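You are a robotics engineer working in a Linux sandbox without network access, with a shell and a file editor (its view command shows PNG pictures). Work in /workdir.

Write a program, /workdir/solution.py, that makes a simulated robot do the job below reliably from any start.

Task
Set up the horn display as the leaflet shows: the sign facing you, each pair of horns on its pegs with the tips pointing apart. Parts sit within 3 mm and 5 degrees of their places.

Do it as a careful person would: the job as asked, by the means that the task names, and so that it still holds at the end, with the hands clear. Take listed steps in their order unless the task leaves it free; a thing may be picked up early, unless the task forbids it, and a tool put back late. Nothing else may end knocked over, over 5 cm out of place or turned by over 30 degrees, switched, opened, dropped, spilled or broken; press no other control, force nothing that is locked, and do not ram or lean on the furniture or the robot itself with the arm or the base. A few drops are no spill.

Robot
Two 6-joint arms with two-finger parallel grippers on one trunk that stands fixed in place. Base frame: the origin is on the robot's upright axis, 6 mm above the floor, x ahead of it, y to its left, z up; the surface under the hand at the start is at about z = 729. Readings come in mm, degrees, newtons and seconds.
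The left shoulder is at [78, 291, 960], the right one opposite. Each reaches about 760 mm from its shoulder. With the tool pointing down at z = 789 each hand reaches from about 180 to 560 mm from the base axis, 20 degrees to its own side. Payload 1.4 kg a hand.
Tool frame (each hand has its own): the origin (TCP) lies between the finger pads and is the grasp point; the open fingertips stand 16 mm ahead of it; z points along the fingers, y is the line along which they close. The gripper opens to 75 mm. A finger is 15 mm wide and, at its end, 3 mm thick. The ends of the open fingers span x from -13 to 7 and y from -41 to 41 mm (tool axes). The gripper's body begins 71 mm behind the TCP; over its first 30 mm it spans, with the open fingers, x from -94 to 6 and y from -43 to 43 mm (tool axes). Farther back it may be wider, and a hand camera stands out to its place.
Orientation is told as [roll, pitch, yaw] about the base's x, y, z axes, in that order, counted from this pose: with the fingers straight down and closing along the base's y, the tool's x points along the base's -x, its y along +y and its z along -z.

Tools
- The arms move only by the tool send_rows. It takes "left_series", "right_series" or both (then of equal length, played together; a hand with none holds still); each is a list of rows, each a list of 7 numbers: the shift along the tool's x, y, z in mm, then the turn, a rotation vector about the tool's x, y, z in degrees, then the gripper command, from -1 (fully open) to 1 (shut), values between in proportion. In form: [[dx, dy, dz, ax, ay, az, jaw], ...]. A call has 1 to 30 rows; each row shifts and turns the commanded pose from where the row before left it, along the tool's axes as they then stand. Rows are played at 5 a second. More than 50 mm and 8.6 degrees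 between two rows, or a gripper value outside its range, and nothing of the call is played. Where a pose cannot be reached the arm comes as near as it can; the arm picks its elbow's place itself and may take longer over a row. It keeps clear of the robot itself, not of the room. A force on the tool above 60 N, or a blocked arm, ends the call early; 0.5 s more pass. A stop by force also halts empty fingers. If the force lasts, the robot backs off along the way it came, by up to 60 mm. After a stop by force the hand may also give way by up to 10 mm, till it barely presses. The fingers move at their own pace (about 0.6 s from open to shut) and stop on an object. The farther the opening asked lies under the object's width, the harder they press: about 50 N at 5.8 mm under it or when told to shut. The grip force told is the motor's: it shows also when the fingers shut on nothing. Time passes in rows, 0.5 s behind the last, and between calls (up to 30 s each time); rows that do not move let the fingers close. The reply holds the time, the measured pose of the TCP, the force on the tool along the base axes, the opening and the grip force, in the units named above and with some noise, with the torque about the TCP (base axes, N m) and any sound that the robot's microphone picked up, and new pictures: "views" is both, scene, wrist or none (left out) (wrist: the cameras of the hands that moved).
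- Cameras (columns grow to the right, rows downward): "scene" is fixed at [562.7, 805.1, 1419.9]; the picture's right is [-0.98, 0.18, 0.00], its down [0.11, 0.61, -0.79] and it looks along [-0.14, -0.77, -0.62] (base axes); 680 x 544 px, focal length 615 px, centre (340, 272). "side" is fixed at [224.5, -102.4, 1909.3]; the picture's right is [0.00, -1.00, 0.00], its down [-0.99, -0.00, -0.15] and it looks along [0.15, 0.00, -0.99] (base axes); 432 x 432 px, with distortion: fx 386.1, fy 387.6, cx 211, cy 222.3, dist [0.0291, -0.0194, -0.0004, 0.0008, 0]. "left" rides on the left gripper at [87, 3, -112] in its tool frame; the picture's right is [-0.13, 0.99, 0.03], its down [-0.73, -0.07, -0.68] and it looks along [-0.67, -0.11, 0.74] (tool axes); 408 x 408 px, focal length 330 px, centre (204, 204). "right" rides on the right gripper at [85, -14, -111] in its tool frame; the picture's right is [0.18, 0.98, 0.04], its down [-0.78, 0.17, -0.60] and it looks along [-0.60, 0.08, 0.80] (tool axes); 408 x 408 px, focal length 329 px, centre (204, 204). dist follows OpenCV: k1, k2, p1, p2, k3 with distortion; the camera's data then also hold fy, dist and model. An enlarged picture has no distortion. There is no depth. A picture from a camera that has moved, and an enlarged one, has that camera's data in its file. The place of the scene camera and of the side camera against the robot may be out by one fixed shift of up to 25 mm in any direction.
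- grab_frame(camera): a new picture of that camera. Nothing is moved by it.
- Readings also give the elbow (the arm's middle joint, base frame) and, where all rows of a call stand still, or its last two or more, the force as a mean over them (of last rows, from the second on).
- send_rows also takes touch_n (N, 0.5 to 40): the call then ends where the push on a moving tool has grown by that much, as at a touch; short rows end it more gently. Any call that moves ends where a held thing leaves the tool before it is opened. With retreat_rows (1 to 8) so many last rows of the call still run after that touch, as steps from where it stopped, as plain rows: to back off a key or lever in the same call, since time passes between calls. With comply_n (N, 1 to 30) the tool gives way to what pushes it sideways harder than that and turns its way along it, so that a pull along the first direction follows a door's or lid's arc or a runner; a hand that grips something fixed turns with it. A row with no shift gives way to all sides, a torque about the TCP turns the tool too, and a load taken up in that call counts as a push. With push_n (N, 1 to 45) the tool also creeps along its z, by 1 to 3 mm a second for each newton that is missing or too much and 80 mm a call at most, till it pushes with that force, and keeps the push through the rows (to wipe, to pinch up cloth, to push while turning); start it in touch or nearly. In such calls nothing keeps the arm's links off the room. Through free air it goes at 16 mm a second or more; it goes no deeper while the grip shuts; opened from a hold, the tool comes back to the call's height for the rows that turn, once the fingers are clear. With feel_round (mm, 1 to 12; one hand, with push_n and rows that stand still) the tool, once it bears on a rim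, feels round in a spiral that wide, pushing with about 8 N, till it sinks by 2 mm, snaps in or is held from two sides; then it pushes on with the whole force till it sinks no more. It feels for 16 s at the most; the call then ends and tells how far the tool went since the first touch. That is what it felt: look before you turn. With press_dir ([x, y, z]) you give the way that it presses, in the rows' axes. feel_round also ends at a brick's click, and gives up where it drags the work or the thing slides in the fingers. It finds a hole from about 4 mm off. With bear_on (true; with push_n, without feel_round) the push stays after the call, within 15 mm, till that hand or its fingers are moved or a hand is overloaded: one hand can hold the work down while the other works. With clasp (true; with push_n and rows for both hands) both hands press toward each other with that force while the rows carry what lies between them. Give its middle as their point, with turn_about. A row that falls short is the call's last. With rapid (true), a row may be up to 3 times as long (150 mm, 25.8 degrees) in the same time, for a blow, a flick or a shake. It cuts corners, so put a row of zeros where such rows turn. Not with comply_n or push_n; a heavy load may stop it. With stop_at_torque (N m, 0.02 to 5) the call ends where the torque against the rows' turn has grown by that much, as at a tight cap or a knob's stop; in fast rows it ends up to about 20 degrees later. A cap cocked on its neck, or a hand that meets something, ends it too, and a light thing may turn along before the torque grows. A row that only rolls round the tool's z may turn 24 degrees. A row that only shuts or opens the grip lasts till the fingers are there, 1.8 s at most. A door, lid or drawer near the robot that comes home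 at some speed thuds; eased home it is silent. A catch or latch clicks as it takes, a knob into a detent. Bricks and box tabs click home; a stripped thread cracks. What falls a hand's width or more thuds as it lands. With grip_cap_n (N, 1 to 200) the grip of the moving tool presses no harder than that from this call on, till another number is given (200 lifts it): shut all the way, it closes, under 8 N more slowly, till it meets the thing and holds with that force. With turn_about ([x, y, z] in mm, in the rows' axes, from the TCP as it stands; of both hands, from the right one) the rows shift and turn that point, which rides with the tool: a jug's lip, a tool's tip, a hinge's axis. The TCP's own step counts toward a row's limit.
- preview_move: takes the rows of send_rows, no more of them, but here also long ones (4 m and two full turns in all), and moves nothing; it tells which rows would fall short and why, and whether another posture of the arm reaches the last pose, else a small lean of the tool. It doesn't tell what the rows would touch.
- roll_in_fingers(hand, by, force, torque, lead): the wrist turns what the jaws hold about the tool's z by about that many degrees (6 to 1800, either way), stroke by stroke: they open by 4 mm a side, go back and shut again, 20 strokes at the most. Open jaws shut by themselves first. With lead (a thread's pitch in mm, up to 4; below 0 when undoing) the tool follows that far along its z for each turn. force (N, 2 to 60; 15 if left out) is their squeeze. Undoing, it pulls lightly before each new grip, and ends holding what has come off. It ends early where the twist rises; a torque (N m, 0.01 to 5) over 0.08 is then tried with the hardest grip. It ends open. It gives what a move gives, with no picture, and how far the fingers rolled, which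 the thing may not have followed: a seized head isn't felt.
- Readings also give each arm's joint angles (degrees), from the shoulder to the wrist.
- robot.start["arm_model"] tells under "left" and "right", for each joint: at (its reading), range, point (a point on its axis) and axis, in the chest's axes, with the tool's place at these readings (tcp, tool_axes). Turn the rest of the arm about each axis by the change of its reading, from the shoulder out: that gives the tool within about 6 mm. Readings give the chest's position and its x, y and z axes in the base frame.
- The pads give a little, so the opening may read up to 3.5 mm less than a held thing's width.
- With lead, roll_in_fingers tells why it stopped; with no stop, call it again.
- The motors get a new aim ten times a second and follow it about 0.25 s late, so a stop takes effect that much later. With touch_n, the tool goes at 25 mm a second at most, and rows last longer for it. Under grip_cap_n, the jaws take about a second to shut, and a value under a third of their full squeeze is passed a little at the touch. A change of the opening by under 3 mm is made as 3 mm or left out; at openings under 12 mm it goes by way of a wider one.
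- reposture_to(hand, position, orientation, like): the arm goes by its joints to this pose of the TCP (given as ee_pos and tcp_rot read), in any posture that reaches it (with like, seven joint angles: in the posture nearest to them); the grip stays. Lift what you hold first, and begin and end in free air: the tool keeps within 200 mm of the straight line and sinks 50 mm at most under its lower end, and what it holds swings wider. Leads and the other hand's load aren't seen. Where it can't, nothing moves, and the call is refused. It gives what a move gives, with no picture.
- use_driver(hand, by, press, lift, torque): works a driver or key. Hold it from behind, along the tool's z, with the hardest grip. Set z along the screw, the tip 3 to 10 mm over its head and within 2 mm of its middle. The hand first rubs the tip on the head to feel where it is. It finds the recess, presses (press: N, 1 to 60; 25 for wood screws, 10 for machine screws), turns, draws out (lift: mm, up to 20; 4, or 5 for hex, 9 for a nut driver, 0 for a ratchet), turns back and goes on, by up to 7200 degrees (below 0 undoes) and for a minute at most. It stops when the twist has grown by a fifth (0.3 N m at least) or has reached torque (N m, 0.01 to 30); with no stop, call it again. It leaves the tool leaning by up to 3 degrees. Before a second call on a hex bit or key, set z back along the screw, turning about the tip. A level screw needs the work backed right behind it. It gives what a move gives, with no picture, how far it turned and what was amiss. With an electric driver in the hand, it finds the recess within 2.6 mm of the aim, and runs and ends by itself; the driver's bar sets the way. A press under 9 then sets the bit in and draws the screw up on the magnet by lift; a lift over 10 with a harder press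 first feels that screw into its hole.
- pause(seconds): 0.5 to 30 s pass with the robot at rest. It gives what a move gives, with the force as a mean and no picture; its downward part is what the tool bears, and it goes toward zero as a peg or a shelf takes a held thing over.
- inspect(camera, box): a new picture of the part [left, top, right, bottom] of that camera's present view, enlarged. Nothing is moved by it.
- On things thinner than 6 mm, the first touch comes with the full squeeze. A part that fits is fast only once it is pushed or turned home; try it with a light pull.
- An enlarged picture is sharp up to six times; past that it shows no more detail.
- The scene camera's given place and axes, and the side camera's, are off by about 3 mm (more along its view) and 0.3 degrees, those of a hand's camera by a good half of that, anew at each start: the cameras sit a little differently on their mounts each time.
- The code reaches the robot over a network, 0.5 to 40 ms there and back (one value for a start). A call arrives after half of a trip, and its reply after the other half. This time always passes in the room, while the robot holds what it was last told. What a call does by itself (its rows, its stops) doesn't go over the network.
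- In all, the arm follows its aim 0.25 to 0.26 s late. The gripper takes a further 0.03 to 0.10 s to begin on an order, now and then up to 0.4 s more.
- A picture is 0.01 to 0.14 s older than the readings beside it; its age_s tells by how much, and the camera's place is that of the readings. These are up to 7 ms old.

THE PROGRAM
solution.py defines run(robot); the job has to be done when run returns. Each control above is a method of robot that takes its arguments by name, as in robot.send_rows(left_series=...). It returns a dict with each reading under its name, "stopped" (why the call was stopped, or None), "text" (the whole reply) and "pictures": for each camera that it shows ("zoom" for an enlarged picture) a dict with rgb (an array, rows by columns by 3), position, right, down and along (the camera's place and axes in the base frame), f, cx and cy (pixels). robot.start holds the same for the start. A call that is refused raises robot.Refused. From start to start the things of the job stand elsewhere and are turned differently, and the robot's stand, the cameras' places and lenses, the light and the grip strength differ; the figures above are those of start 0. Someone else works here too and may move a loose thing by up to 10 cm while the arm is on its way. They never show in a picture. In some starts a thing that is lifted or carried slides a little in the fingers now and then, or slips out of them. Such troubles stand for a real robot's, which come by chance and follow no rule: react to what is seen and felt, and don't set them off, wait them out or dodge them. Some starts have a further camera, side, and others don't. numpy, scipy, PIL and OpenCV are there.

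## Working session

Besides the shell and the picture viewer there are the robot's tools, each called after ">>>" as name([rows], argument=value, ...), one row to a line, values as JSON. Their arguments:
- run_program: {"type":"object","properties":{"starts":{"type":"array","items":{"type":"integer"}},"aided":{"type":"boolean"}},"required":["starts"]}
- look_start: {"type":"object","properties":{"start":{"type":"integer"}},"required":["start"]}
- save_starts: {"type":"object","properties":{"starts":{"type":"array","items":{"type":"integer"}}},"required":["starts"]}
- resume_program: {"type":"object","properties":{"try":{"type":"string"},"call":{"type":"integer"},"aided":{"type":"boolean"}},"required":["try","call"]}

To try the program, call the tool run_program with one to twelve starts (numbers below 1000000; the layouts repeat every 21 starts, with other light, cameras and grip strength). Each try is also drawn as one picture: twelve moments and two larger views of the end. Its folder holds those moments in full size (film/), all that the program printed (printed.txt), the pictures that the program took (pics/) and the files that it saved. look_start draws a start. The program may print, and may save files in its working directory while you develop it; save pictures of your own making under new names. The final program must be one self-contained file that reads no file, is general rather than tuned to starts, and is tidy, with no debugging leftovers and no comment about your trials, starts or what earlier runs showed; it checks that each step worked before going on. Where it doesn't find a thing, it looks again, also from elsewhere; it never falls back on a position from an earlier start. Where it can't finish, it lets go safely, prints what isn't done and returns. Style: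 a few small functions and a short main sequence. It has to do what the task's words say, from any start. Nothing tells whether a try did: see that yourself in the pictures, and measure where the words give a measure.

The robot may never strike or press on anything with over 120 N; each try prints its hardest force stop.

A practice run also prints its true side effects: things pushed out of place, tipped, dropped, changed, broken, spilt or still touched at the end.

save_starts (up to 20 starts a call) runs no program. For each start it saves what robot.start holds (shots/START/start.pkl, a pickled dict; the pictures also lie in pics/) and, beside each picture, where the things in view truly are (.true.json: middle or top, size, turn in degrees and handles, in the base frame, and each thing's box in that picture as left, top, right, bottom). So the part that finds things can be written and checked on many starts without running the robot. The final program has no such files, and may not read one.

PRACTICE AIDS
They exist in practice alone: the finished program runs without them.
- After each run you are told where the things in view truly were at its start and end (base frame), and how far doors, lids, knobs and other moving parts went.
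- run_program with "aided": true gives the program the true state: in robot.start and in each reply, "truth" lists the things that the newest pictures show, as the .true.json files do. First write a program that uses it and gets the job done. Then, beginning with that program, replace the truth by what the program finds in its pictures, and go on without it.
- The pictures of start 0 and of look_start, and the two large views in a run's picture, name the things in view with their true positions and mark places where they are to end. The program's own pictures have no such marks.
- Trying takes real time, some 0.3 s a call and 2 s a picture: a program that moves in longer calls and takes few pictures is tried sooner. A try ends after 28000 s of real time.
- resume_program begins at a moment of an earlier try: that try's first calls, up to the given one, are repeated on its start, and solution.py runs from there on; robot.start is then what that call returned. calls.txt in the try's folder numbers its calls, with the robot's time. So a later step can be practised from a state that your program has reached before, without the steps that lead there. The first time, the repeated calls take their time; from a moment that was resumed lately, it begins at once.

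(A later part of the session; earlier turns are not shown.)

```bash
cd /workdir && cat src/plan.py src/watch.py
```

```text
# ---------------------------------------------------------------- choosing grips
# A grip: the tool's pose on the part, how the part is tilted when it is put down, the width held, a cost.
GRIP = np.dtype([("pose", float, (4, 4)), ("tilt", float, (4, 4)), ("width", float), ("cost", float)])
SPARE = {"side": 26, "sign": 24, "shelf": 16, "horn": 11}
HOVER = {"side": (0, 0, 32), "sign": (0, 0, 42), "shelf": (-10, 0, 30), "horn": (0, 0, 26)}
MOUTH = {"side": -TENON_DEPTH, "sign": SIGN_CUT, "shelf": -SHELF_THICK, "horn": 0.0}
LEANS = {"shelf": {0: 0, 2: 0.5, 4: 1.1, 6: 2, 8: 3.7, 10: 6.7}, "sign": {4: 0.6, 6: 0, 8: 1.5, 10: 4.5}}
STAND_OFF = 50.0
Move = collections.namedtuple("Move", "cost how arm grip target next_grip", defaults=[None] * 5)
NO_MOVE = Move(np.inf)


def cheapest(moves):
    return min(moves, key=lambda move: move.cost, default=NO_MOVE)


def dearer(move, extra):
    return move._replace(cost=move.cost + extra)


def grip_list(poses, widths, costs):
    return np.rec.fromarrays([poses, np.broadcast_to(np.eye(4), np.shape(poses)), widths, costs], GRIP)


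def joined(lists):
    return np.concatenate(lists).view(np.recarray)


def grips_at(spots, turns, pitches, depth):
    """Grips on spots (x, y, z, width, cost) so far ahead of the tool's origin, pitched about the jaws' line."""
    spots, R = np.array(spots, float), (turns[:, None] @ rot(np.outer(pitches, Y)) @ DOWN).reshape(-1, 3, 3)
    T = pose(spots[:, None, :3], R) @ pose(-depth * Z)
    return grip_list(T.reshape(-1, 4, 4), *np.repeat(spots[:, 3:], len(R), 0).T)


@functools.lru_cache(maxsize=None)
def all_grips(cell, arm, kind):
    """The grips that fit a kind of part, cheaper where they hold it better."""
    k, fan = np.array([cell.scale] * 4 + [1]), range(-114, 115, 6)
    along_x, along_y, along_z = rot([90 * Z, -90 * Z]), rot([0 * Z, 180 * Z]), rot([90 * X, -90 * X])
    if kind == "side":
        faces = [(x, 0, z, SIDE_THICK, (x / 45) ** 2) for x, z in (
            (-40, 18), (-15, 20), (0, 40), (0, 62), (20, 40), (20, 62), (45, 30), (45, 60), (52, 85), (52, 108))]
        sets = [grips_at(faces * k, along_y, fan, 4),
                grips_at([(NOTCH_X, 0, z, 27, 2.5) for z in (96, 112)] * k, along_x, fan, 12)]
    elif kind == "sign":
        faces = [(0, y, z, SIGN_THICK, (y / 70) ** 2 + 0.3 * (z > 60)) for y in range(-132, 133, 12) for z in (30, 46, 56, 63)]
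        sets = [grips_at(faces * k, along_x, fan, 4)]
    elif kind == "shelf":
        edges = [(0, y, z, SHELF_WIDTH, (y / 50) ** 2) for y in range(-90, 91, 15) for z in (-4, -2)]
        faces = [(-17, y, -SHELF_THICK / 2, SHELF_THICK, (y / 70) ** 2 + 0.5) for y in range(-80, 81, 20)]
        front = grips_at(faces * k, along_z, range(-140, -39, 10), 4)
        sets = [grips_at(edges * k, along_x, range(-60, 61, 5), 9), front,
                grip_list(turn(180 * Z) @ front.pose, front.width, front.cost)]
    else:
        heights = np.array([13, 18, 25, 33])
        centres, radii = horn_line(heights / HORN_HEIGHT)
        spots = np.column_stack([centres, 2 * radii, (heights / 20) ** 2])
        grips = grips_at(spots * k, rot(np.outer(range(6, 360, 12), Z)), range(-120, 121, 6), 7)
        slant = abs(grips.pose[:, 0, 1]) * np.repeat(heights - 5, len(grips) // len(heights)) / 80
        grips.cost += (slant / 0.22) ** 2
        sets = [grips[slant < 0.26]]
    grips = joined(sets)
    upper = arm.hand_balls[:, 2] < -15
    part = [Frame(np.eye(4), cell.shape(kind))]
    return grips[clearance(carried(grips.pose, arm.opened(grips.width)[:, upper]), part) > 1]


def leaning(kind, grips, sense):
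    """Each grip with the board leaning by each of the small angles at which it still goes home."""
    (angles, costs), pivot = np.tile(np.transpose(list(LEANS[kind].items())), len(grips)), MOUTH[kind] * Z
    grips = np.repeat(grips, len(LEANS[kind]))
    if len(grips):
        grips.tilt = pose(pivot, rot(np.outer(sense * angles, Y))) @ pose(-pivot)
        grips.cost += costs
    return grips


def standable(arm, grips):
    """The grips with which a horn can be stood up, at worst tipped so little that it rights itself."""
    if not len(grips):
        return grips
    tips, grips = np.arange(0, 22, 3), grips.copy()
    axes = unit(np.cross(grips.pose[:, :3, 2], -Z))
    tipped = pose(np.multiply.outer(HORN_GIRTH[0] * np.sin(np.radians(tips)), Z)[:, None],
                  rot(np.multiply.outer(tips, axes).reshape(-1, 3)).reshape(len(tips), -1, 3, 3))
    balls = arm.opened(grips.width)
    gaps = np.array([(apply(T @ grips.pose, balls[..., :3])[..., 2] - balls[..., 3]).min(-1) for T in tipped])
    choice = ((tips[:, None] / 10) ** 2 + 6 * np.exp(-gaps / 2)).argmin(0), np.arange(len(grips))
    grips.tilt, grips.cost = tipped[choice], grips.cost + (tips[choice[0]] / 10) ** 2
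    return grips[gaps[choice] > 1]


def rate(cell, arm, thing, poses, grips, stations=5):
    """The cost of having the thing in each grip at each pose.

    It is high where joints or fingers have little room, and where a step has failed before.
    The arm has to reach so many stations: hovering, halfway down, there, and twice backed off.
    """
    T, lift = poses[:, None] @ (grips.tilt @ grips.pose), HOVER[thing.kind][2] * Z
    ways = [(lift, 0), (lift / 2, 0), (0 * Z, 0), (0 * Z, 0.4 * STAND_OFF), (0 * Z, STAND_OFF)]
    room = arm.reach(pose(lift) @ T)[1]
    costs, at = np.where(room > 1, grips.cost + 12 / np.maximum(room, 1), np.inf), np.nonzero(room > 1)
    if stations > 1 and len(at[0]):
        postures, rooms = arm.reach(np.array([pose(up) @ T[at] @ pose(-back * Z) for up, back in ways]))
        room = rooms[:stations].min(0)
        obstacles = cell.obstacles(thing) + cell.other(arm).parts(cell.other(arm).rest)
        gaps = np.where(room > 1, 12.0, -9)
        for station in (2, 0, 1, 3, 4):
            live = gaps > -1
            if live.any():
                balls = arm.balls(postures[station, live], grips.width[at[1][live]] + SPARE[thing.kind] * (station > 1))
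                gaps[live] = np.minimum(gaps[live], arm.gaps(postures[station, live], balls, obstacles, 12).min(1))
        cramped = 12 / np.maximum(room, 1) + 6 * np.exp(-np.maximum(gaps, -1) / 2) + (rooms.min(0) < 1)
        tried = sum(np.exp(-(((T[at] - mishap) * [2, 2, 2, 0.01]) ** 2).sum((1, 2))) for mishap in cell.mishaps)
        costs[at] = np.where(gaps > -1, grips.cost[at[1]] + cramped + tried, np.inf)
    return costs


def usable(cell, arm, thing, T, grips, stations=5):
    """The grips that work on the thing at a pose, with the cost of that added."""
    grips = grips.copy()
    if len(grips):
        grips.cost = rate(cell, arm, thing, T[None], grips, stations)[0]
    return grips[np.isfinite(grips.cost)]


def mounting(cell, arm, thing, T, grips):
    """The grips with which the thing can be put in its place."""
    if thing.kind in LEANS:
        return usable(cell, arm, thing, T, leaning(thing.kind, grips, -np.sign(T[0, 0])), 3)
    return usable(cell, arm, thing, T, grips)


def some(cell, grips, count=50):
    """A varied choice among the cheaper grips."""
    return grips[np.argsort(grips.cost - 0.8 * cell.random.gumbel(size=len(grips)))[:count]]


def crowding(gaps):
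    return np.where(gaps > 12, 600 / (gaps ** 2 + 1), np.inf)


def plan_hand_over(cell, thing, giver, first, taker, second):
    """The cheapest way to pass the thing from hand to hand in the air."""
    first, second, random, best = some(cell, first), some(cell, second), cell.random, NO_MOVE
    if not (len(first) and len(second)):
        return best
    spare, backs = SPARE[thing.kind], pose(np.outer((0, -STAND_OFF), Z))[:, None]
    hands = carried(second.pose @ backs, taker.opened(second.width + spare))
    pairs = np.array([crowding(clearance(hands, giver.hand_parts(grip.pose, grip.width + spare), 60).min(0)) for grip in first])
    R = rot(random.normal(0, 35, (900, 3))) @ rot(np.outer(random.uniform(0, 360, 900), Z))
    poses = pose(random.uniform((280, -150, 950), (560, 150, 1150), (900, 3)), R) @ pose(-thing.shape.middle)
    poses = poses[clearance(carried(poses, thing.shape.balls), cell.obstacles(thing)) > 25]
    sides = (giver, first), (taker, second)
    hopes = [(giving[:, None] + pairs + taking).min() for giving, taking in zip(
        *(rate(cell, arm, thing, poses, grips, 1) for arm, grips in sides))]
    poses = poses[np.argsort(hopes)[:20]]
    for T, giving, taking in zip(poses, *(rate(cell, arm, thing, poses, grips) for arm, grips in sides)):
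        balls = taker.balls(taker.reach(T @ second.pose @ backs)[0], second.width + spare)
        hopes = giving + (pairs + taking).min(1)
        for i in np.argsort(hopes)[:5]:
            if hopes[i] < best.cost:
                parts = giver.parts(giver.reach(T @ first.pose[i])[0], first.width[i] + spare)
                costs = giving[i] + taking + crowding(clearance(balls, parts, 60).min(0))
                best = cheapest([best, Move(costs.min(), "hand over", giver, first[i], T, second[costs.argmin()])])
    return best


def plan_board_regrip(cell, thing, entries, exits):
    """Pass the board to the other hand: for good, or else to get it back in a better grip."""
    exits = [(arm, grip_list(grips.pose, grips.width, grips.cost)) for arm, grips in exits]
    best = cheapest(plan_hand_over(cell, thing, *entry, *exit) for entry in entries for exit in exits if entry[0] is not exit[0])
    for (arm, first), (last, second), _ in itertools.product(entries, exits, range(4)):
        if arm is last and len(first) and len(second) and best.cost > 8 + second.cost.min():
            helper = cell.other(arm)
            back = plan_hand_over(cell, thing, helper, all_grips(cell, helper, thing.kind), arm, second)
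            if back.arm:
                between_grip = grip_list([back.grip.pose], [back.grip.width], [back.cost])
                best = cheapest([best, plan_hand_over(cell, thing, arm, first, helper, between_grip)])
    return best


def plan_set_down(cell, thing, giver, first, taker, second, stances):
    """The cheapest way to set the thing down in one of the stances and take it anew."""
    spots = cell.bare_spots[clearance(np.insert(cell.bare_spots + 15 * Z, 3, 0, 1)[:, None], cell.others(thing), 50) > 42]
    if not (len(spots) and len(first) and len(second)):
        return NO_MOVE
    first, second = some(cell, first), some(cell, second)
    sides = (giver, first), (taker, grip_list(second.pose, second.width, second.cost))
    poses = pose(cell.random.choice(spots, 500)) @ cell.random.choice(spun(stances, range(0, 360, 10)), 500)
    poses = poses[clearance(carried(poses, thing.shape.balls), cell.others(thing) + cell.unknown) > 12]
    poses = poses[np.argsort(sum(rate(cell, arm, thing, poses, grips, 1).min(1) for arm, grips in sides))[:24]]
    return cheapest(Move(giving.min() + taking.min(), "set down", giver, first[giving.argmin()], T)
                    for T, giving, taking in zip(poses, *(rate(cell, arm, thing, poses, grips) for arm, grips in sides)))


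def plan_horn_regrip(cell, horn, entries, exits):
    """Stand the horn where it can be taken to its peg; else anywhere; else lay it where it can be stood up."""
    best, entries = NO_MOVE, [(arm, grips) for arm, grips in entries if len(grips)]
    upright = [(arm, standable(arm, some(cell, all_grips(cell, arm, "horn"), 600))) for arm in cell.arms]
    anyhow = [option for option, (_, grips) in zip(upright, exits) if len(grips)]
    for extra, options in ((0, exits), (7, anyhow)):
        for (giver, first), option in itertools.product(entries, options):
            if best.cost > extra + first.cost.min() + 3:
                move = plan_set_down(cell, horn, giver, standable(giver, first), *option, np.eye(4))
                best = cheapest([best, dearer(move, extra)])
    for (giver, first), (taker, second) in itertools.product(entries, upright):
        if best.cost > 14 + first.cost.min():
            move = plan_set_down(cell, horn, giver, first, taker, second[second.pose[:, 2, 2] > -0.75], lying(horn.shape)[[2, 6]])
            best = cheapest([best, dearer(move, 9)])
    return best


def plan(cell, thing, goal):
    """The next move that brings a thing, loose or in a hand, toward its goal."""
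    holders = [arm for arm in cell.arms if arm.held is thing]
    if holders:
        entries = [(arm, grip_list([inv(thing.T)], [arm.opening], [0])) for arm in holders]
    else:
        entries = [(arm, usable(cell, arm, thing, thing.T, joined([all_grips(cell, arm, thing.kind), *cell.last_grips.get(thing, [])])))
                   for arm in cell.arms]
    best = cheapest(Move(grips.cost.min(), "mount", arm, grips[grips.cost.argmin()], T)
                    for arm, first in entries for T in goal for grips in [mounting(cell, arm, thing, T, first)] if len(grips))
    if best.cost < 5 + 3 * len(holders):
        return best
    exits = [(arm, joined([mounting(cell, arm, thing, T, all_grips(cell, arm, thing.kind)) for T in goal])) for arm in cell.arms]
    regrip = plan_horn_regrip if thing.kind == "horn" else plan_board_regrip
    return cheapest([best, dearer(regrip(cell, thing, entries, exits), 1)])


# ---------------------------------------------------------------- watching a part
# Half the way between a part's two joints, and the room round each that is worth enlarging.
JOINTS = {"side": (33 * X, box((-20, 20), (-20, 20), (-4, 50))), "horn": (0 * X, box((-24, 24), (-24, 24), (-6, 66))),
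          "shelf": (SLOT_Y * Y, box((-30, 30), (-30, 30), (-10, 42))), "sign": (SLOT_Y * Y, box((-30, 30), (-30, 30), (-24, 40)))}
SLIP, FAR_SLIP = np.array([1.5, 0.7, 1.5, 1.5, 3, 1.5]), np.array([12, 0.7, 12, 1.5, 14, 1.5])


def joints(cell, kind, T):
    return apply(T, (np.outer((-1, 1), JOINTS[kind][0]) + MOUTH[kind] * Z) * cell.scale)


def shoot(cell, sources, thing, *targets):
    """For each camera, enlarged views of those joints of the thing, and of their targets, that it has before it."""
    spread, around = JOINTS[thing.kind]
    zones = np.hstack([joints(cell, thing.kind, T)[:, None] + around @ T[:3, :3].T for T in (thing.world, *targets)])
    zones, shots = zones if norm(spread) > 50 else [np.vstack(zones)], []
    for source in sources:
        views = [cell.view(source, zone) for zone in zones if cell.blank_view(source).sees(zone, []).mean() > 0.3]
        shots.append((source, views + ([cell.view(source)] if source is sources[0] and len(views) < len(zones) else [])))
    return [(source, views) for source, views in shots if views]


def credible(thing):
    """The least share of a thing's edges that the pictures show where it truly is."""
    return 0.36 if thing.kind == "horn" else 0.46


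def restore(poses):
    for frame, T in poses.items():
        frame.T = T


def measure(cell, shots, thing, sigma, boards=(), supports=()):
    """Fit each shot's camera, then the thing, within sigma if that will do; returns the shares of edges met.

    The boards serve as landmarks, and the supports among them have the last word.
    """
    holder, free, views = thing.parent, {}, [view for _, own in shots for view in own]
    scene = cell.things + [Frame(pose(-2 * Z), cell.mat.shape, cell.mat)]
    seat = Frame(np.eye(4), parent=holder) if holder else Frame(thing.T)
    thing.attach(seat)
    for source, own in shots:
        pivot, holds = Frame(pose(thing.middle)), source in cell.arms and source.held is thing
        if holds:
            holder.attach(pivot)
        for view in own:
            view.camera.attach(holder if holds else pivot)
        free[pivot] = loose(0.7, 0.1) if source in cell.cameras else loose(1, 0.2)
    start, trials = {frame: frame.T for frame in (*free, seat)}, []
    for wider in [sigma, np.maximum(sigma, loose(4, 3)), loose(8, 10)] + [FAR_SLIP] * 3 * bool(holder):
        restore(start)
        for pivot, (_, own) in zip(free, shots):
            fit(own, boards if trials else [thing, *boards], {pivot: 3 * free[pivot]}, scene, 40)
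        fit(views, [thing], {seat: wider}, scene, 80 if trials else 24, bool(trials))
        marks = fit(views, [thing, *boards], {**free, seat: np.minimum(wider / 3, 2)}, scene, 8 if trials else 1)
        merit = marks.prod(1).sum() / (marks[:, 1].sum() + 10) + marks[0].prod() / (marks[0, 1] + 10) - 0.05 * bool(trials)
        trials.append((merit, marks[0, 0], {frame: frame.T for frame in start}))
        _, share, best = max(trials, key=lambda trial: trial[0])
        if share > (credible(thing) + 0.1 if len(trials) > 1 else 1 if boards else 0.62):
            break
    restore(best)
    marks = fit(views, [thing, *supports], {**free, seat: sigma / 3}, scene, 1)
    log('meas', thing.kind, [round(float(t[0]), 2) for t in trials], marks.round(2).tolist(), 'seat', offset(start[seat], seat.T), 'piv', *[p.T[:3, 3] - start[p][:3, 3] for p in list(free)[:1]]); show(views, [thing, *boards], cell)
    thing.attach(holder)
    return marks.prod(1) / (marks[:, 1] + 10)


def gauge(cell, arm, thing, sigma, target=None):
    """Measure how a thing stands against the hand and, near its target, against the parts already mounted."""
    sources, boards, supports = [arm, cell.other(arm), *cell.cameras], [], []
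    if target is None:
        shots = shoot(cell, sources[:1] if thing.kind == "horn" else sources, thing)
    else:
        shots = shoot(cell, sources, thing, target)
        boards, supports = landmarks(cell, thing, target)
    shares = measure(cell, shots, thing, sigma, boards, supports)
    for source, views in shots:
        if source is arm or source is cell.other(arm) and source.held:
            source.locate(views[-1].camera.world @ inv(source.mount))
    if target is not None: log('  off', offset(target, thing.world))
    if shares[0] < credible(thing):
        raise Trouble(f"the {thing.kind} is not where it should be")
    if supports and shares[1:].max() < 0.3:
        raise Trouble(f"the place for the {thing.kind} is not where it should be")


def landmarks(cell, thing, target):
    """The boards already mounted, and those of them on which the thing is to rest."""
    boards = [other for other in cell.mounted if other is not thing and other.kind != "horn"]
    return boards, [board for board in boards if clearance(carried(target, thing.shape.balls), [board]) < 1]


def audit(cell, things):
    """Measure things that should sit in their places; returns the shares of their edges met."""
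    shots, sigma = [], loose(0.6, 0.5)
    if things[0].kind == "horn":
        points = np.vstack([apply(thing.T, thing.shape.rings[8:, :3]) for thing in things])
        behind = unit(Z - 0.6 * np.mean([thing.T[:3, 0] for thing in things], 0))
        shots = [(None, [view]) for view in close_views(cell, points, 170 + 15 * len(things), 2 + len(things) // 3, behind, 80)]
        sigma = np.r_[0.6, 0.6, 0.3, 0.03, 0.03, 6]
    shares = []
    for thing in things:
        sources = list(cell.cameras) + ([] if len(shots) > 1 else cell.arms)
        shares.append(measure(cell, shots + shoot(cell, sources, thing), thing, sigma, *landmarks(cell, thing, thing.T))[0])
    return shares


def sits(thing, poses, degrees=2.5):
    """Whether the thing is in one of the poses, turned about its upright by so many degrees at most."""
    errors = offset(poses, thing.world)
    return bool(((norm(errors[..., :3]) < 2.2) & (norm(errors[..., 3:] / (3.5, 3.5, degrees)) < 1)).any())
```

```bash
cd /workdir && cat src/act.py src/main.py; cat devwrap.py exp11.py
```

```text
# ---------------------------------------------------------------- handling the parts
# The heights over its seat at which a part may come to rest on a rim.
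RIMS = {"side": [TENON_DEPTH], "shelf": [TAB_HEIGHT], "sign": [32.2, 22.9], "horn": [11.0]}
SQUEEZE = {"side": 35, "shelf": 35, "sign": 50, "horn": 20}


def ease(arm, T, pace=3.0, give=6.0, stride=9.0):
    """Go straight to a pose nearby; tells whether the way was free, and takes the push off if it was not."""
    start, lag = arm.tool.T, arm.lag
    way = T[:3, 3] - start[:3, 3]
    stops = between(start, T, np.linspace(0, 1, int(norm(way) / stride) + 2))
    for here, there in zip(stops, stops[1:]):
        arm.slide(arm.tool.T @ inv(here) @ there, pace)
        push = arm.lag - lag
        log('   ease', there[:3, 3] - start[:3, 3], 'push', push, REC.last[arm.hand + '_ft_force'])
        if -push @ unit(way) > give or norm(push) > give + 5:
            arm.slide(pose(0.8 * push) @ arm.tool.T, 3)
            return False
    return True


def settle(arm, T, points=np.zeros((1, 3)), within=0.6):
    """Nudge the tool toward a pose, till some points that ride on it stand over their goals."""
    lag = arm.lag
    for nudge in range(20):
        miss = norm((apply(arm.tool.T, points) - apply(T, points)) * [1, 1, 0.4]).max()
        if max(miss, norm(offset(arm.tool.T, T)[3:]) / 1.5) < within + 0.03 * nudge:
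            break
        if norm(arm.lag - lag) > 7:
            arm.slide(pose(arm.lag - lag) @ arm.tool.T, 3)
            raise Trouble(f"something is in the way of the {arm.hand} hand")
        arm.slide(between(arm.tool.T, T, 0.7), 3)
    log('  settle', nudge, miss, ft(arm))


def reachable(cell, arm, T):
    """The last pose on the straight way to T for which the arm has reach and room."""
    poses = between(arm.tool.T, T, np.linspace(0, 1, 11))
    postures, room = arm.reach(poses)
    gaps = arm.gaps(postures, arm.balls(postures, arm.opening), cell.fixtures + cell.other(arm).parts()).min(1)
    return poses[np.append(((room > 1) & (gaps > min(gaps[0], 0) - 4))[1:], False).argmin()]


def take(cell, arm, thing, grip):
    """Close the hand on a thing that stands, lies or is held by the other hand."""
    sigma = loose(1, 0.7) if thing.kind != "horn" else np.r_[1, 1, 0.5, 0.1, 0.1, 1.5] if upright(thing) else loose(1.5, 4)
    arm.set_jaw(grip.width + SPARE[thing.kind])
    travel(cell, arm, arm.reach(thing.world @ grip.pose @ pose(-STAND_OFF * Z))[0])
    for back in (22, 0):
        gauge(cell, arm, thing, sigma)
        if not ease(arm, thing.world @ grip.pose @ pose(-back * Z), 6, stride=15):
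            raise Trouble(f"something is in the way to the {thing.kind}")
    settle(arm, thing.world @ grip.pose, within=0.9)
    arm.set_jaw(0, grip_cap_n=SQUEEZE[thing.kind])
    arm.set_jaw(0)
    log('grip', arm.opening, grip.width, offset(thing.world @ grip.pose, arm.tool.T), ft(arm))
    if not grip.width - 4 < arm.opening < grip.width + 5:
        raise Trouble(f"the fingers missed the {thing.kind}")
    thing.attach(arm.tool)
    thing.T = pose(-(thing.T @ grip.pose)[1, 3] * Y) @ thing.T
    arm.held = thing


def pick(cell, arm, thing, grip):
    rest(cell, cell.other(arm))
    take(cell, arm, thing, grip)
    if not ease(arm, reachable(cell, arm, pose(HOVER[thing.kind][2] * Z) @ arm.tool.T), 4, stride=14):
        let_go(cell, arm, SPARE[thing.kind])
        raise Trouble(f"the {thing.kind} is stuck")
    gauge(cell, arm, thing, SLIP)


def carry(cell, arm, T):
    """Take the held thing to a pose, and see shortly before it whether the thing has slid in the fingers."""
    thing, seat = arm.held, arm.held.T
    rest(cell, cell.other(arm))
    travel(cell, arm, arm.reach(T @ inv(seat))[0], 4)
    rest(cell, cell.other(arm))
    gauge(cell, arm, thing, SLIP)
    if abs(offset(inv(seat), inv(thing.T))).max() > 5:
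        raise Trouble(f"the {thing.kind} has slid in the fingers")
    travel(cell, arm, arm.reach(T @ inv(thing.T))[0])


def let_go(cell, arm, spare):
    """Open the hand by so many mm, and draw it back as far as the arm's joints allow."""
    thing, arm.held = arm.held, None
    if thing and thing.parent is arm.tool:
        thing.attach(None)
    arm.set_jaw(arm.opening + spare)
    arm.slide(reachable(cell, arm, arm.tool.T @ pose(-STAND_OFF * Z)), 8)
    arm.locate(arm.modelled)


def misses(cell, thing, target):
    """How far the thing's two joints are from their seats."""
    return joints(cell, thing.kind, thing.world) - joints(cell, thing.kind, target)


def work_in(cell, arm, depth):
    """Lower the held thing slowly, circling and swivelling it a little so that it finds its joints."""
    ends, t = joints(cell, arm.held.kind, arm.held.world), np.linspace(0, 1, 49)
    middle, angle, swing = ends.mean(0), 16 * np.pi * t, np.minimum(8 * t * (1 - t), 1)
    shifts = 2 * swing[:, None] * np.column_stack([np.cos(angle), np.sin(angle), 0 * t]) - np.outer(depth * t, Z)
    shifts -= np.outer(np.maximum(depth * (t - 1) + 4, 0) / 2, arm.drift(middle))
    poses = pose(middle + shifts, rot(np.outer(0.5 * swing * np.sin(0.6 * angle), Z))) @ pose(-middle) @ arm.tool.T
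    arm.send(offset(poses[:-1], poses[1:]))


def insert(cell, arm, target, rim):
    """Lower the held thing past a rim of its joints, measuring anew each time it stays on it."""
    thing = arm.held
    for attempt in range(8):
        ease(arm, pose((rim + 3) * Z) @ target @ inv(thing.T))
        gauge(cell, arm, thing, SLIP / 2, target)
        aside = np.r_[cell.random.normal(0, 0.7, 2), 0] * (attempt > 1)
        settle(arm, pose((rim + 2) * Z + aside) @ target @ inv(thing.T), joints(cell, thing.kind, thing.T))
        lag = arm.lag
        work_in(cell, arm, misses(cell, thing, target)[:, 2].max() - rim + 5.5)
        gauge(cell, arm, thing, SLIP / 2, target)
        left, push = misses(cell, thing, target), arm.lag - lag
        log('  PLUNGED', attempt, left.ravel(), 'rim', rim, 'push', push, 'drift', arm.drift(thing.world[:3, 3])[:2], ft(arm))
        if left[:, 2].max() < rim - 2.7 and norm(left[:, :2]).max() < 3:
            return arm.slide(pose(push * [1, 1, 0]) @ arm.tool.T, 3)
        arm.slide(pose(push + (rim + 2 - left[:, 2].min()) * Z) @ arm.tool.T, 3)
    raise Trouble(f"the {thing.kind} did not go into its joints")


def release(cell, arm, place):
    """Let go of a thing in its place, and see how it sits there."""
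    thing, tool, width = arm.held, arm.tool.T, arm.opening
    let_go(cell, arm, SPARE[thing.kind])
    thing.T = place
    share, = audit(cell, [thing])
    log('  AUDIT', share, offset(place, thing.T))
    if share < credible(thing):
        raise Trouble(f"the {thing.kind} is not in its place")
    cell.last_grips = {thing: [grip_list([inv(thing.T) @ tool], [width - 1], [-2])]}
    if sits(thing, place):
        thing.T = place
        cell.mounted.append(thing)


def mount(cell, arm, place, tilt):
    """Put the held thing in its place, as far home as the arm can follow it."""
    thing, target = arm.held, place @ tilt
    carry(cell, arm, pose(cell.base.T[:3, :3] @ HOVER[thing.kind]) @ target)
    gauge(cell, arm, thing, SLIP, target)
    for rim in RIMS[thing.kind]:
        insert(cell, arm, target, rim * cell.scale)
    if thing.kind in LEANS:
        ease(arm, reachable(cell, arm, thing.world @ inv(tilt) @ inv(thing.T)), 2)
    ease(arm, reachable(cell, arm, pose(-(misses(cell, thing, place)[:, 2].max() + 1) * Z) @ arm.tool.T), 2, 3, 7)
    log('  home', offset(place, thing.world), ft(arm))
    release(cell, arm, place)


def turn_on_peg(cell, arm, horn, grip, place):
    angle = wrap(heading(place) - heading(horn.T))
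    rest(cell, cell.other(arm))
    take(cell, arm, horn, grip)
    T = horn.world @ turn(angle * Z) @ inv(horn.T)
    arm.slide(T, 3)
    release(cell, arm, place)


def hand_over(cell, giver, target, grip):
    thing, taker = giver.held, cell.other(giver)
    carry(cell, giver, target)
    take(cell, taker, thing, grip)
    let_go(cell, giver, SPARE[thing.kind])
    gauge(cell, taker, thing, SLIP)


def set_down(cell, arm, spot, tilt):
    """Set the held thing on the bench, and let go when it bears on it."""
    thing, target = arm.held, spot @ tilt
    carry(cell, arm, pose(HOVER[thing.kind][2] * Z) @ target)
    ease(arm, pose(5 * Z) @ target @ inv(thing.T), 4)
    ease(arm, pose(-12 * Z) @ arm.tool.T, 2, 2.2, 2)
    log('  down', offset(target, thing.world))
    let_go(cell, arm, 2 * SPARE[thing.kind])
    thing.T = spot


def carry_out(cell, thing, move):
    log('==', move.how, move.cost, move.arm.hand, thing.kind, thing.colour, move.grip.pose[:3, 3], 10 * move.grip.pose[:3, 2], rotvec(move.grip.tilt))
    if move.how == "mount" and thing.kind == "horn" and not thing.parent and sits(thing, move.target, 25):
        return turn_on_peg(cell, move.arm, thing, move.grip, move.target)
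    if not move.arm.held:
        pick(cell, move.arm, thing, move.grip)
    if move.how == "mount":
        mount(cell, move.arm, move.target, move.grip.tilt)
    elif move.how == "hand over":
        hand_over(cell, move.arm, move.target, move.next_grip)
    else:
        set_down(cell, move.arm, move.target, move.grip.tilt)
        look_for(cell, thing, 20)


# ---------------------------------------------------------------- the job
Place = collections.namedtuple("Place", "name kind colour poses")


def places(cell, colours):
    """Where the parts belong on the base, in the leaflet's order."""
    def at(x, y, z, *headings):
        return pose(np.array([x, y, z]) * cell.scale, rot(np.outer(headings, Z)))

    levels = (0, STEP_Z[0] + SHELF_THICK, STEP_Z[1] + SHELF_THICK)
    found = [Place(f"{name} side", "side", "", at(SLOT_X, y, 0, 0)) for name, y in (("left", SLOT_Y), ("right", -SLOT_Y))]
    found += [Place(f"{name} shelf", "shelf", "", at(ROW_X[row], 0, levels[row], 0, 180)) for name, row in (("lower", 1), ("upper", 2))]
    found += [Place("sign", "sign", "", at(SLOT_X + NOTCH_X, 0, NOTCH_Z - SIGN_CUT, 0))]
    for row, peg in itertools.product((2, 1, 0), (0, 3, 1, 2)):
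        colour = colours[2 * row + peg // 2]
        found.append(Place(f"{('left', 'right')[peg % 2]} {colour} horn", "horn", colour,
                           at(ROW_X[row], PEG_Y[peg], levels[row], (90, -90)[peg % 2])))
    return found


def occupant(cell, place):
    return next((thing for thing in cell.mounted if thing.kind == place.kind and sits(thing, cell.base.T @ place.poses)), None)


def recover(cell, thing):
    """After a failed step: free the hands, and find out where the base and the thing are now."""
    for arm in cell.arms:
        cell.mishaps.append(arm.tool.T)
        with contextlib.suppress(Trouble):
            arm.set_jaw(arm.jaw)
            if arm.held and arm.opening > 3:
                ease(arm, reachable(cell, arm, pose(15 * Z) @ arm.tool.T))
            elif arm.jaw == 0 or clearance(carried(arm.tool.T, np.zeros((1, 4))), [thing]) < 20:
                let_go(cell, arm, SPARE[thing.kind] * (arm.jaw == 0))
    follow_base(cell)
    if thing in cell.things and not thing.parent:
        look_for(cell, thing, 110)


def choose(cell, place):
    """The part for a place, and the next move with it."""
    for look in range(2):
        things = [arm.held for arm in cell.arms if arm.held] or [
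            thing for thing in cell.things if (thing.kind, thing.colour) == (place.kind, place.colour) and thing not in cell.mounted]
        goal = cell.base.T @ place.poses
        things = [thing for thing in things if norm(thing.world[:3, 3] - goal[0, :3, 3]) < 20] or things
        if things:
            return min(((thing, plan(cell, thing, goal)) for thing in things), key=lambda pair: pair[1].cost)
        if not look:
            find_again(cell, place.kind)
    return None, NO_MOVE


def fill(cell, place):
    """Bring a fitting part to its place, move by move, and recover from those that fail."""
    for _ in range(12):
        if occupant(cell, place):
            return
        with contextlib.suppress(Trouble):
            thing, move = choose(cell, place)
            if not thing:
                break
            try:
                if move.arm:
                    carry_out(cell, thing, move)
                else: log('NO MOVE')
            except Trouble as trouble:
                log('TROUBLE', trouble)
                print(f"At the {place.name}: {trouble}.")
                recover(cell, thing)
    put_away(cell)


def put_away(cell):
    """Set down on the bench whatever a hand still holds."""
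    for arm in cell.arms * 3:
        if arm.held:
            thing, grips = arm.held, grip_list([inv(arm.held.T)], [arm.opening], [0])
            stances = [poses for poses, _ in stances_of(thing.kind, thing.shape)]
            stances.append(resting(thing.shape, thing.world[None, :3, :3]))
            move = cheapest(dearer(plan_set_down(cell, thing, arm, grips, arm, grips, poses), 9 * rank)
                            for rank, poses in enumerate(stances))
            with contextlib.suppress(Trouble):
                if move.arm:
                    carry_out(cell, thing, move)


def check_horns(cell, wanted):
    """Measure the mounted horns once more; those that are out of place count as loose again."""
    for side in (1, -1):
        filled = [(occupant(cell, place), place) for place in wanted
                  if place.kind == "horn" and side * place.poses[0, 1, 3] > 0 and occupant(cell, place)]
        for (horn, place), share in zip(filled, audit(cell, [horn for horn, _ in filled]) if filled else []):
            log('CHECK', place.name, share, offset(cell.base.T @ place.poses[0], horn.T))
            if share < 0.35 or not sits(horn, cell.base.T @ place.poses, 3.3):
                cell.mounted.remove(horn)
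            else:
                horn.T = cell.base.T @ place.poses[0]


def assemble(cell, wanted):
    """Fill the places in their order, then check the horns and mend what is amiss."""
    for _ in range(3):
        for place in wanted:
            fill(cell, place)
            if place.kind != "horn" and not occupant(cell, place):
                break
        check_horns(cell, wanted)
        if all(occupant(cell, place) for place in wanted):
            return


def run(robot):
    cell, wanted = Cell(robot), []
    try:
        wanted = places(cell, survey(cell))
        assemble(cell, wanted)
    except (Trouble, robot.Refused) as trouble:
        print(f"Giving up: {trouble}.")
    put_away(cell)
    for arm in cell.arms * 2:
        with contextlib.suppress(Trouble):
            rest(cell, arm)
    missing = [place.name for place in wanted if not occupant(cell, place)] if wanted else ["the whole display"]
    print(f"Not done: {', '.join(missing)}." if missing else "The display is set up.")

# ---- development wrapper: records every call so that the try can be replayed offline
import pickle as _pk, time as _tm, traceback as _tb, os as _os
cv2.setNumThreads(1)
np.set_printoptions(precision=1,suppress=True,linewidth=200)
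_lf=None
def log(*a):
    global _lf
    if _lf is None: _lf=open('log.txt','w')
    print('[%d]'%REC.n,*[round(float(x),2) if isinstance(x,(float,np.floating)) else x for x in a],file=_lf,flush=True)
class Rec:
    def __init__(s,robot):
        s.robot=robot;s.start=robot.start;s.Refused=robot.Refused;s.n=0;s.f=open('rec.pkl','wb');_pk.dump(robot.start,s.f);s.last=robot.start;s.truth=robot.start.get('truth')
    def __getattr__(s,name):
        def call(**k):
            try: r=getattr(s.robot,name)(**k)
            except s.Refused as e:
                _pk.dump((name,k,str(e)),s.f);s.f.flush();log('REFUSED',e);raise
            s.n+=1
            d=dict(r);d['pictures']={c:{**p,'rgb':cv2.imencode('.png',p['rgb'],[16,1])[1]} for c,p in r.get('pictures',{}).items()}
            _pk.dump((name,k,d),s.f);s.f.flush()
            if 'time_s' in r: s.last=r
            if r.get('truth'): s.truth=r['truth']
            return r
        return call
def run(robot):
    global REC
    REC=robot if type(robot).__name__=='Replay' else Rec(robot);t=_tm.time()
    try: main(REC)
    except Exception:
        if type(robot).__name__=='Replay': raise
        log(_tb.format_exc());print(_tb.format_exc()[-400:])
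    import resource
    print('calls',REC.n,'real %.0f cpu %.0f MB %.0f'%(_tm.time()-t,_tm.process_time(),resource.getrusage(0).ru_maxrss/1e3))

def dump_state(cell,name,**extra):
    import sys,types
    def fr(f): return dict(T=f.T,kind=f.kind,colour=f.colour,parent=f.parent is not None,blocks=f.shape.blocks,edges=f.shape.edges)
    _pk.dump(dict(n=REC.n,scale=cell.scale,things=[fr(t) for t in cell.things],fixtures=[fr(t) for t in cell.fixtures],unknown=[fr(t) for t in cell.unknown],mounted=[cell.things.index(t) for t in cell.mounted],
       cameras=cell.cameras,bare=cell.bare_spots,arms=[(a.flaws,a.mount,a.told_mount) for a in cell.arms],pics={k:{**p,'rgb':p['rgb']*0} for k,p in cell.robot.start['pictures'].items()},**extra),open(name,'wb'))
def load_state(robot,path):
    d=_pk.load(open(path,'rb'));robot.start=dict(robot.start,pictures=d['pics'])
    if 'left_ee_pos' not in robot.start: robot.start=dict(robot.pause(seconds=0.5),pictures=d['pics'])
    cell=Cell(robot);cell.scale=d['scale'];cell.cameras=d['cameras'];cell.bare_spots=d['bare']
    def fr(f):
        t=Frame(f['T'],cell.shape(f['kind']) if f['kind'] in('base',*KIT) else Shape(f['blocks'],f['edges']),cell.base if f['parent'] else None,f['kind']);t.colour=f['colour'];return t
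    cell.things=[fr(f) for f in d['things']];cell.base=cell.things[0];cell.fixtures=[fr(f) for f in d['fixtures']];cell.mat=cell.fixtures[-1];cell.unknown=[fr(f) for f in d['unknown']];cell.mounted=[cell.things[i] for i in d['mounted']]
    for a,(a.flaws,a.mount,a.told_mount) in zip(cell.arms,d['arms']): a.sense(a.sensed);a.rest_toward(cell.base.middle)
    return cell,d
def ft(a): return 'F%s g%.1f/%.0f lag%s'%(REC.last[a.hand+'_ft_force'],a.opening,REC.last[a.hand+'_grasp_force'],(a.sensed[:3,3]-a.aim[:3,3]))
def _draw(v,things,scene):
    im=np.ascontiguousarray((255*(v.rgb[...,::-1]/255)**.7).astype('u1'))
    for t in things:
        W=t.world;P=apply(W,t.shape.outline(apply(inv(W),v.eye))[:,:3]);P=P[v.sees(P,scene if t in scene else [t,*scene],t)]
        for u in v.project(P): cv2.circle(im,tuple(np.round(u*16).astype(int)),18,(255,255,0) if t is things[0] else (0,255,0),-1,cv2.LINE_AA,4)
    return cv2.resize(im,(im.shape[1]*408//im.shape[0],408),interpolation=cv2.INTER_AREA)
def show(views,things,cell):
    if not views: return
    ims=[_draw(v,things,cell.things) for v in views];ims=[np.pad(i,((0,0),(0,max(0,408-i.shape[1])),(0,0)))[:,(max(i.shape[1],408)-408)//2:][:,:408] for i in ims]
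    k=3 if len(ims)!=4 else 4;ims+=[ims[0]*0]*(-len(ims)%k if len(ims)>k else 0)
    d='/workdir/tmp/dbg' if type(REC).__name__=='Replay' else 'dbg';_os.makedirs(d,exist_ok=True)
    cv2.imwrite(d+'/%04d.jpg'%REC.n,np.vstack([np.hstack(ims[i:i+k]) for i in range(0,len(ims),k)]))
def judge(robot,colours):
    """aided runs only: true errors of the mounted parts"""
    T={}
    for c in robot.start['pictures']:
        for t in robot.grab_frame(camera=c).get('truth') or []: T[t['name'],tuple(t['centre'])]=t
    T=list(T.values());sd=sorted([t for t in T if 'side' in t['name']],key=lambda t:-t['centre'][1])
    if len(sd)<2: return
    _pk.dump(T,open('end.pkl','wb'))
    a,b=(np.array(t['centre']) for t in sd);s=norm(a-b)/2/SLOT_Y;h=np.degrees(np.arctan2(*(a-b)[1::-1]))-90
    B=pose((a+b)/2,rot(Z*h))@pose(-s*np.array([SLOT_X,0,64.8]));o=[]
    class C: base=Frame(B);scale=s
    for P in places(C,colours):
        P=P._replace(poses=B@P.poses);c=apply(P.poses[0],s*np.array({'side':Z*64.8,'shelf':Z*0.9,'sign':Z*36,'horn':[3.9,0,32.6]}[P.kind]))
        L=[t for t in T if P.kind in t['name'] and P.colour in t['name']]
        if not L: o.append('?');continue
        t=min(L,key=lambda t:norm(t['centre']-c));y=wrap(t['yaw']+90-heading(P.poses[0]));y=wrap(2*y)/2 if P.kind=='shelf' else y
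        o.append('%.0f/%.0f'%(norm(t['centre']-c),y)+('t%d'%t['tilt'])*(t['tilt']>0))
    print('TRUE',*o)
_survey,_fill,_Cell=survey,fill,Cell
DEV={}
def Cell(robot):
    global cell
    if robot.start.get('time_s',1)>0.5:
        globals()['Cell']=_Cell;cell,d=load_state(robot,open('/workdir/resume.txt').read().split()[0]);DEV['colours']=d['colours'];REC.n=d['n'] if type(REC).__name__!='Replay' else 0
    else: cell=_Cell(robot)
    return cell
def survey(cell):
    if 'colours' not in DEV: DEV['colours']=_survey(cell)
    return DEV['colours']
def fill(cell,P):
    if occupant(cell,P): return
    cell.robot.pause(seconds=0.5);dump_state(cell,'state%d.pkl'%REC.n,colours=DEV['colours']);log('#####',P.name,REC.last['time_s'])
    DEV['k']=DEV.get('k',0)+1
    if DEV['k']>COUNT or _os.path.exists('/workdir/STOP') and type(REC).__name__!='Replay': raise Trouble('dev stop')
    _fill(cell,P)
def main(robot):
    _run(robot)
    if 'colours' in DEV and robot.truth: judge(robot,DEV['colours'])
COUNT=19
```

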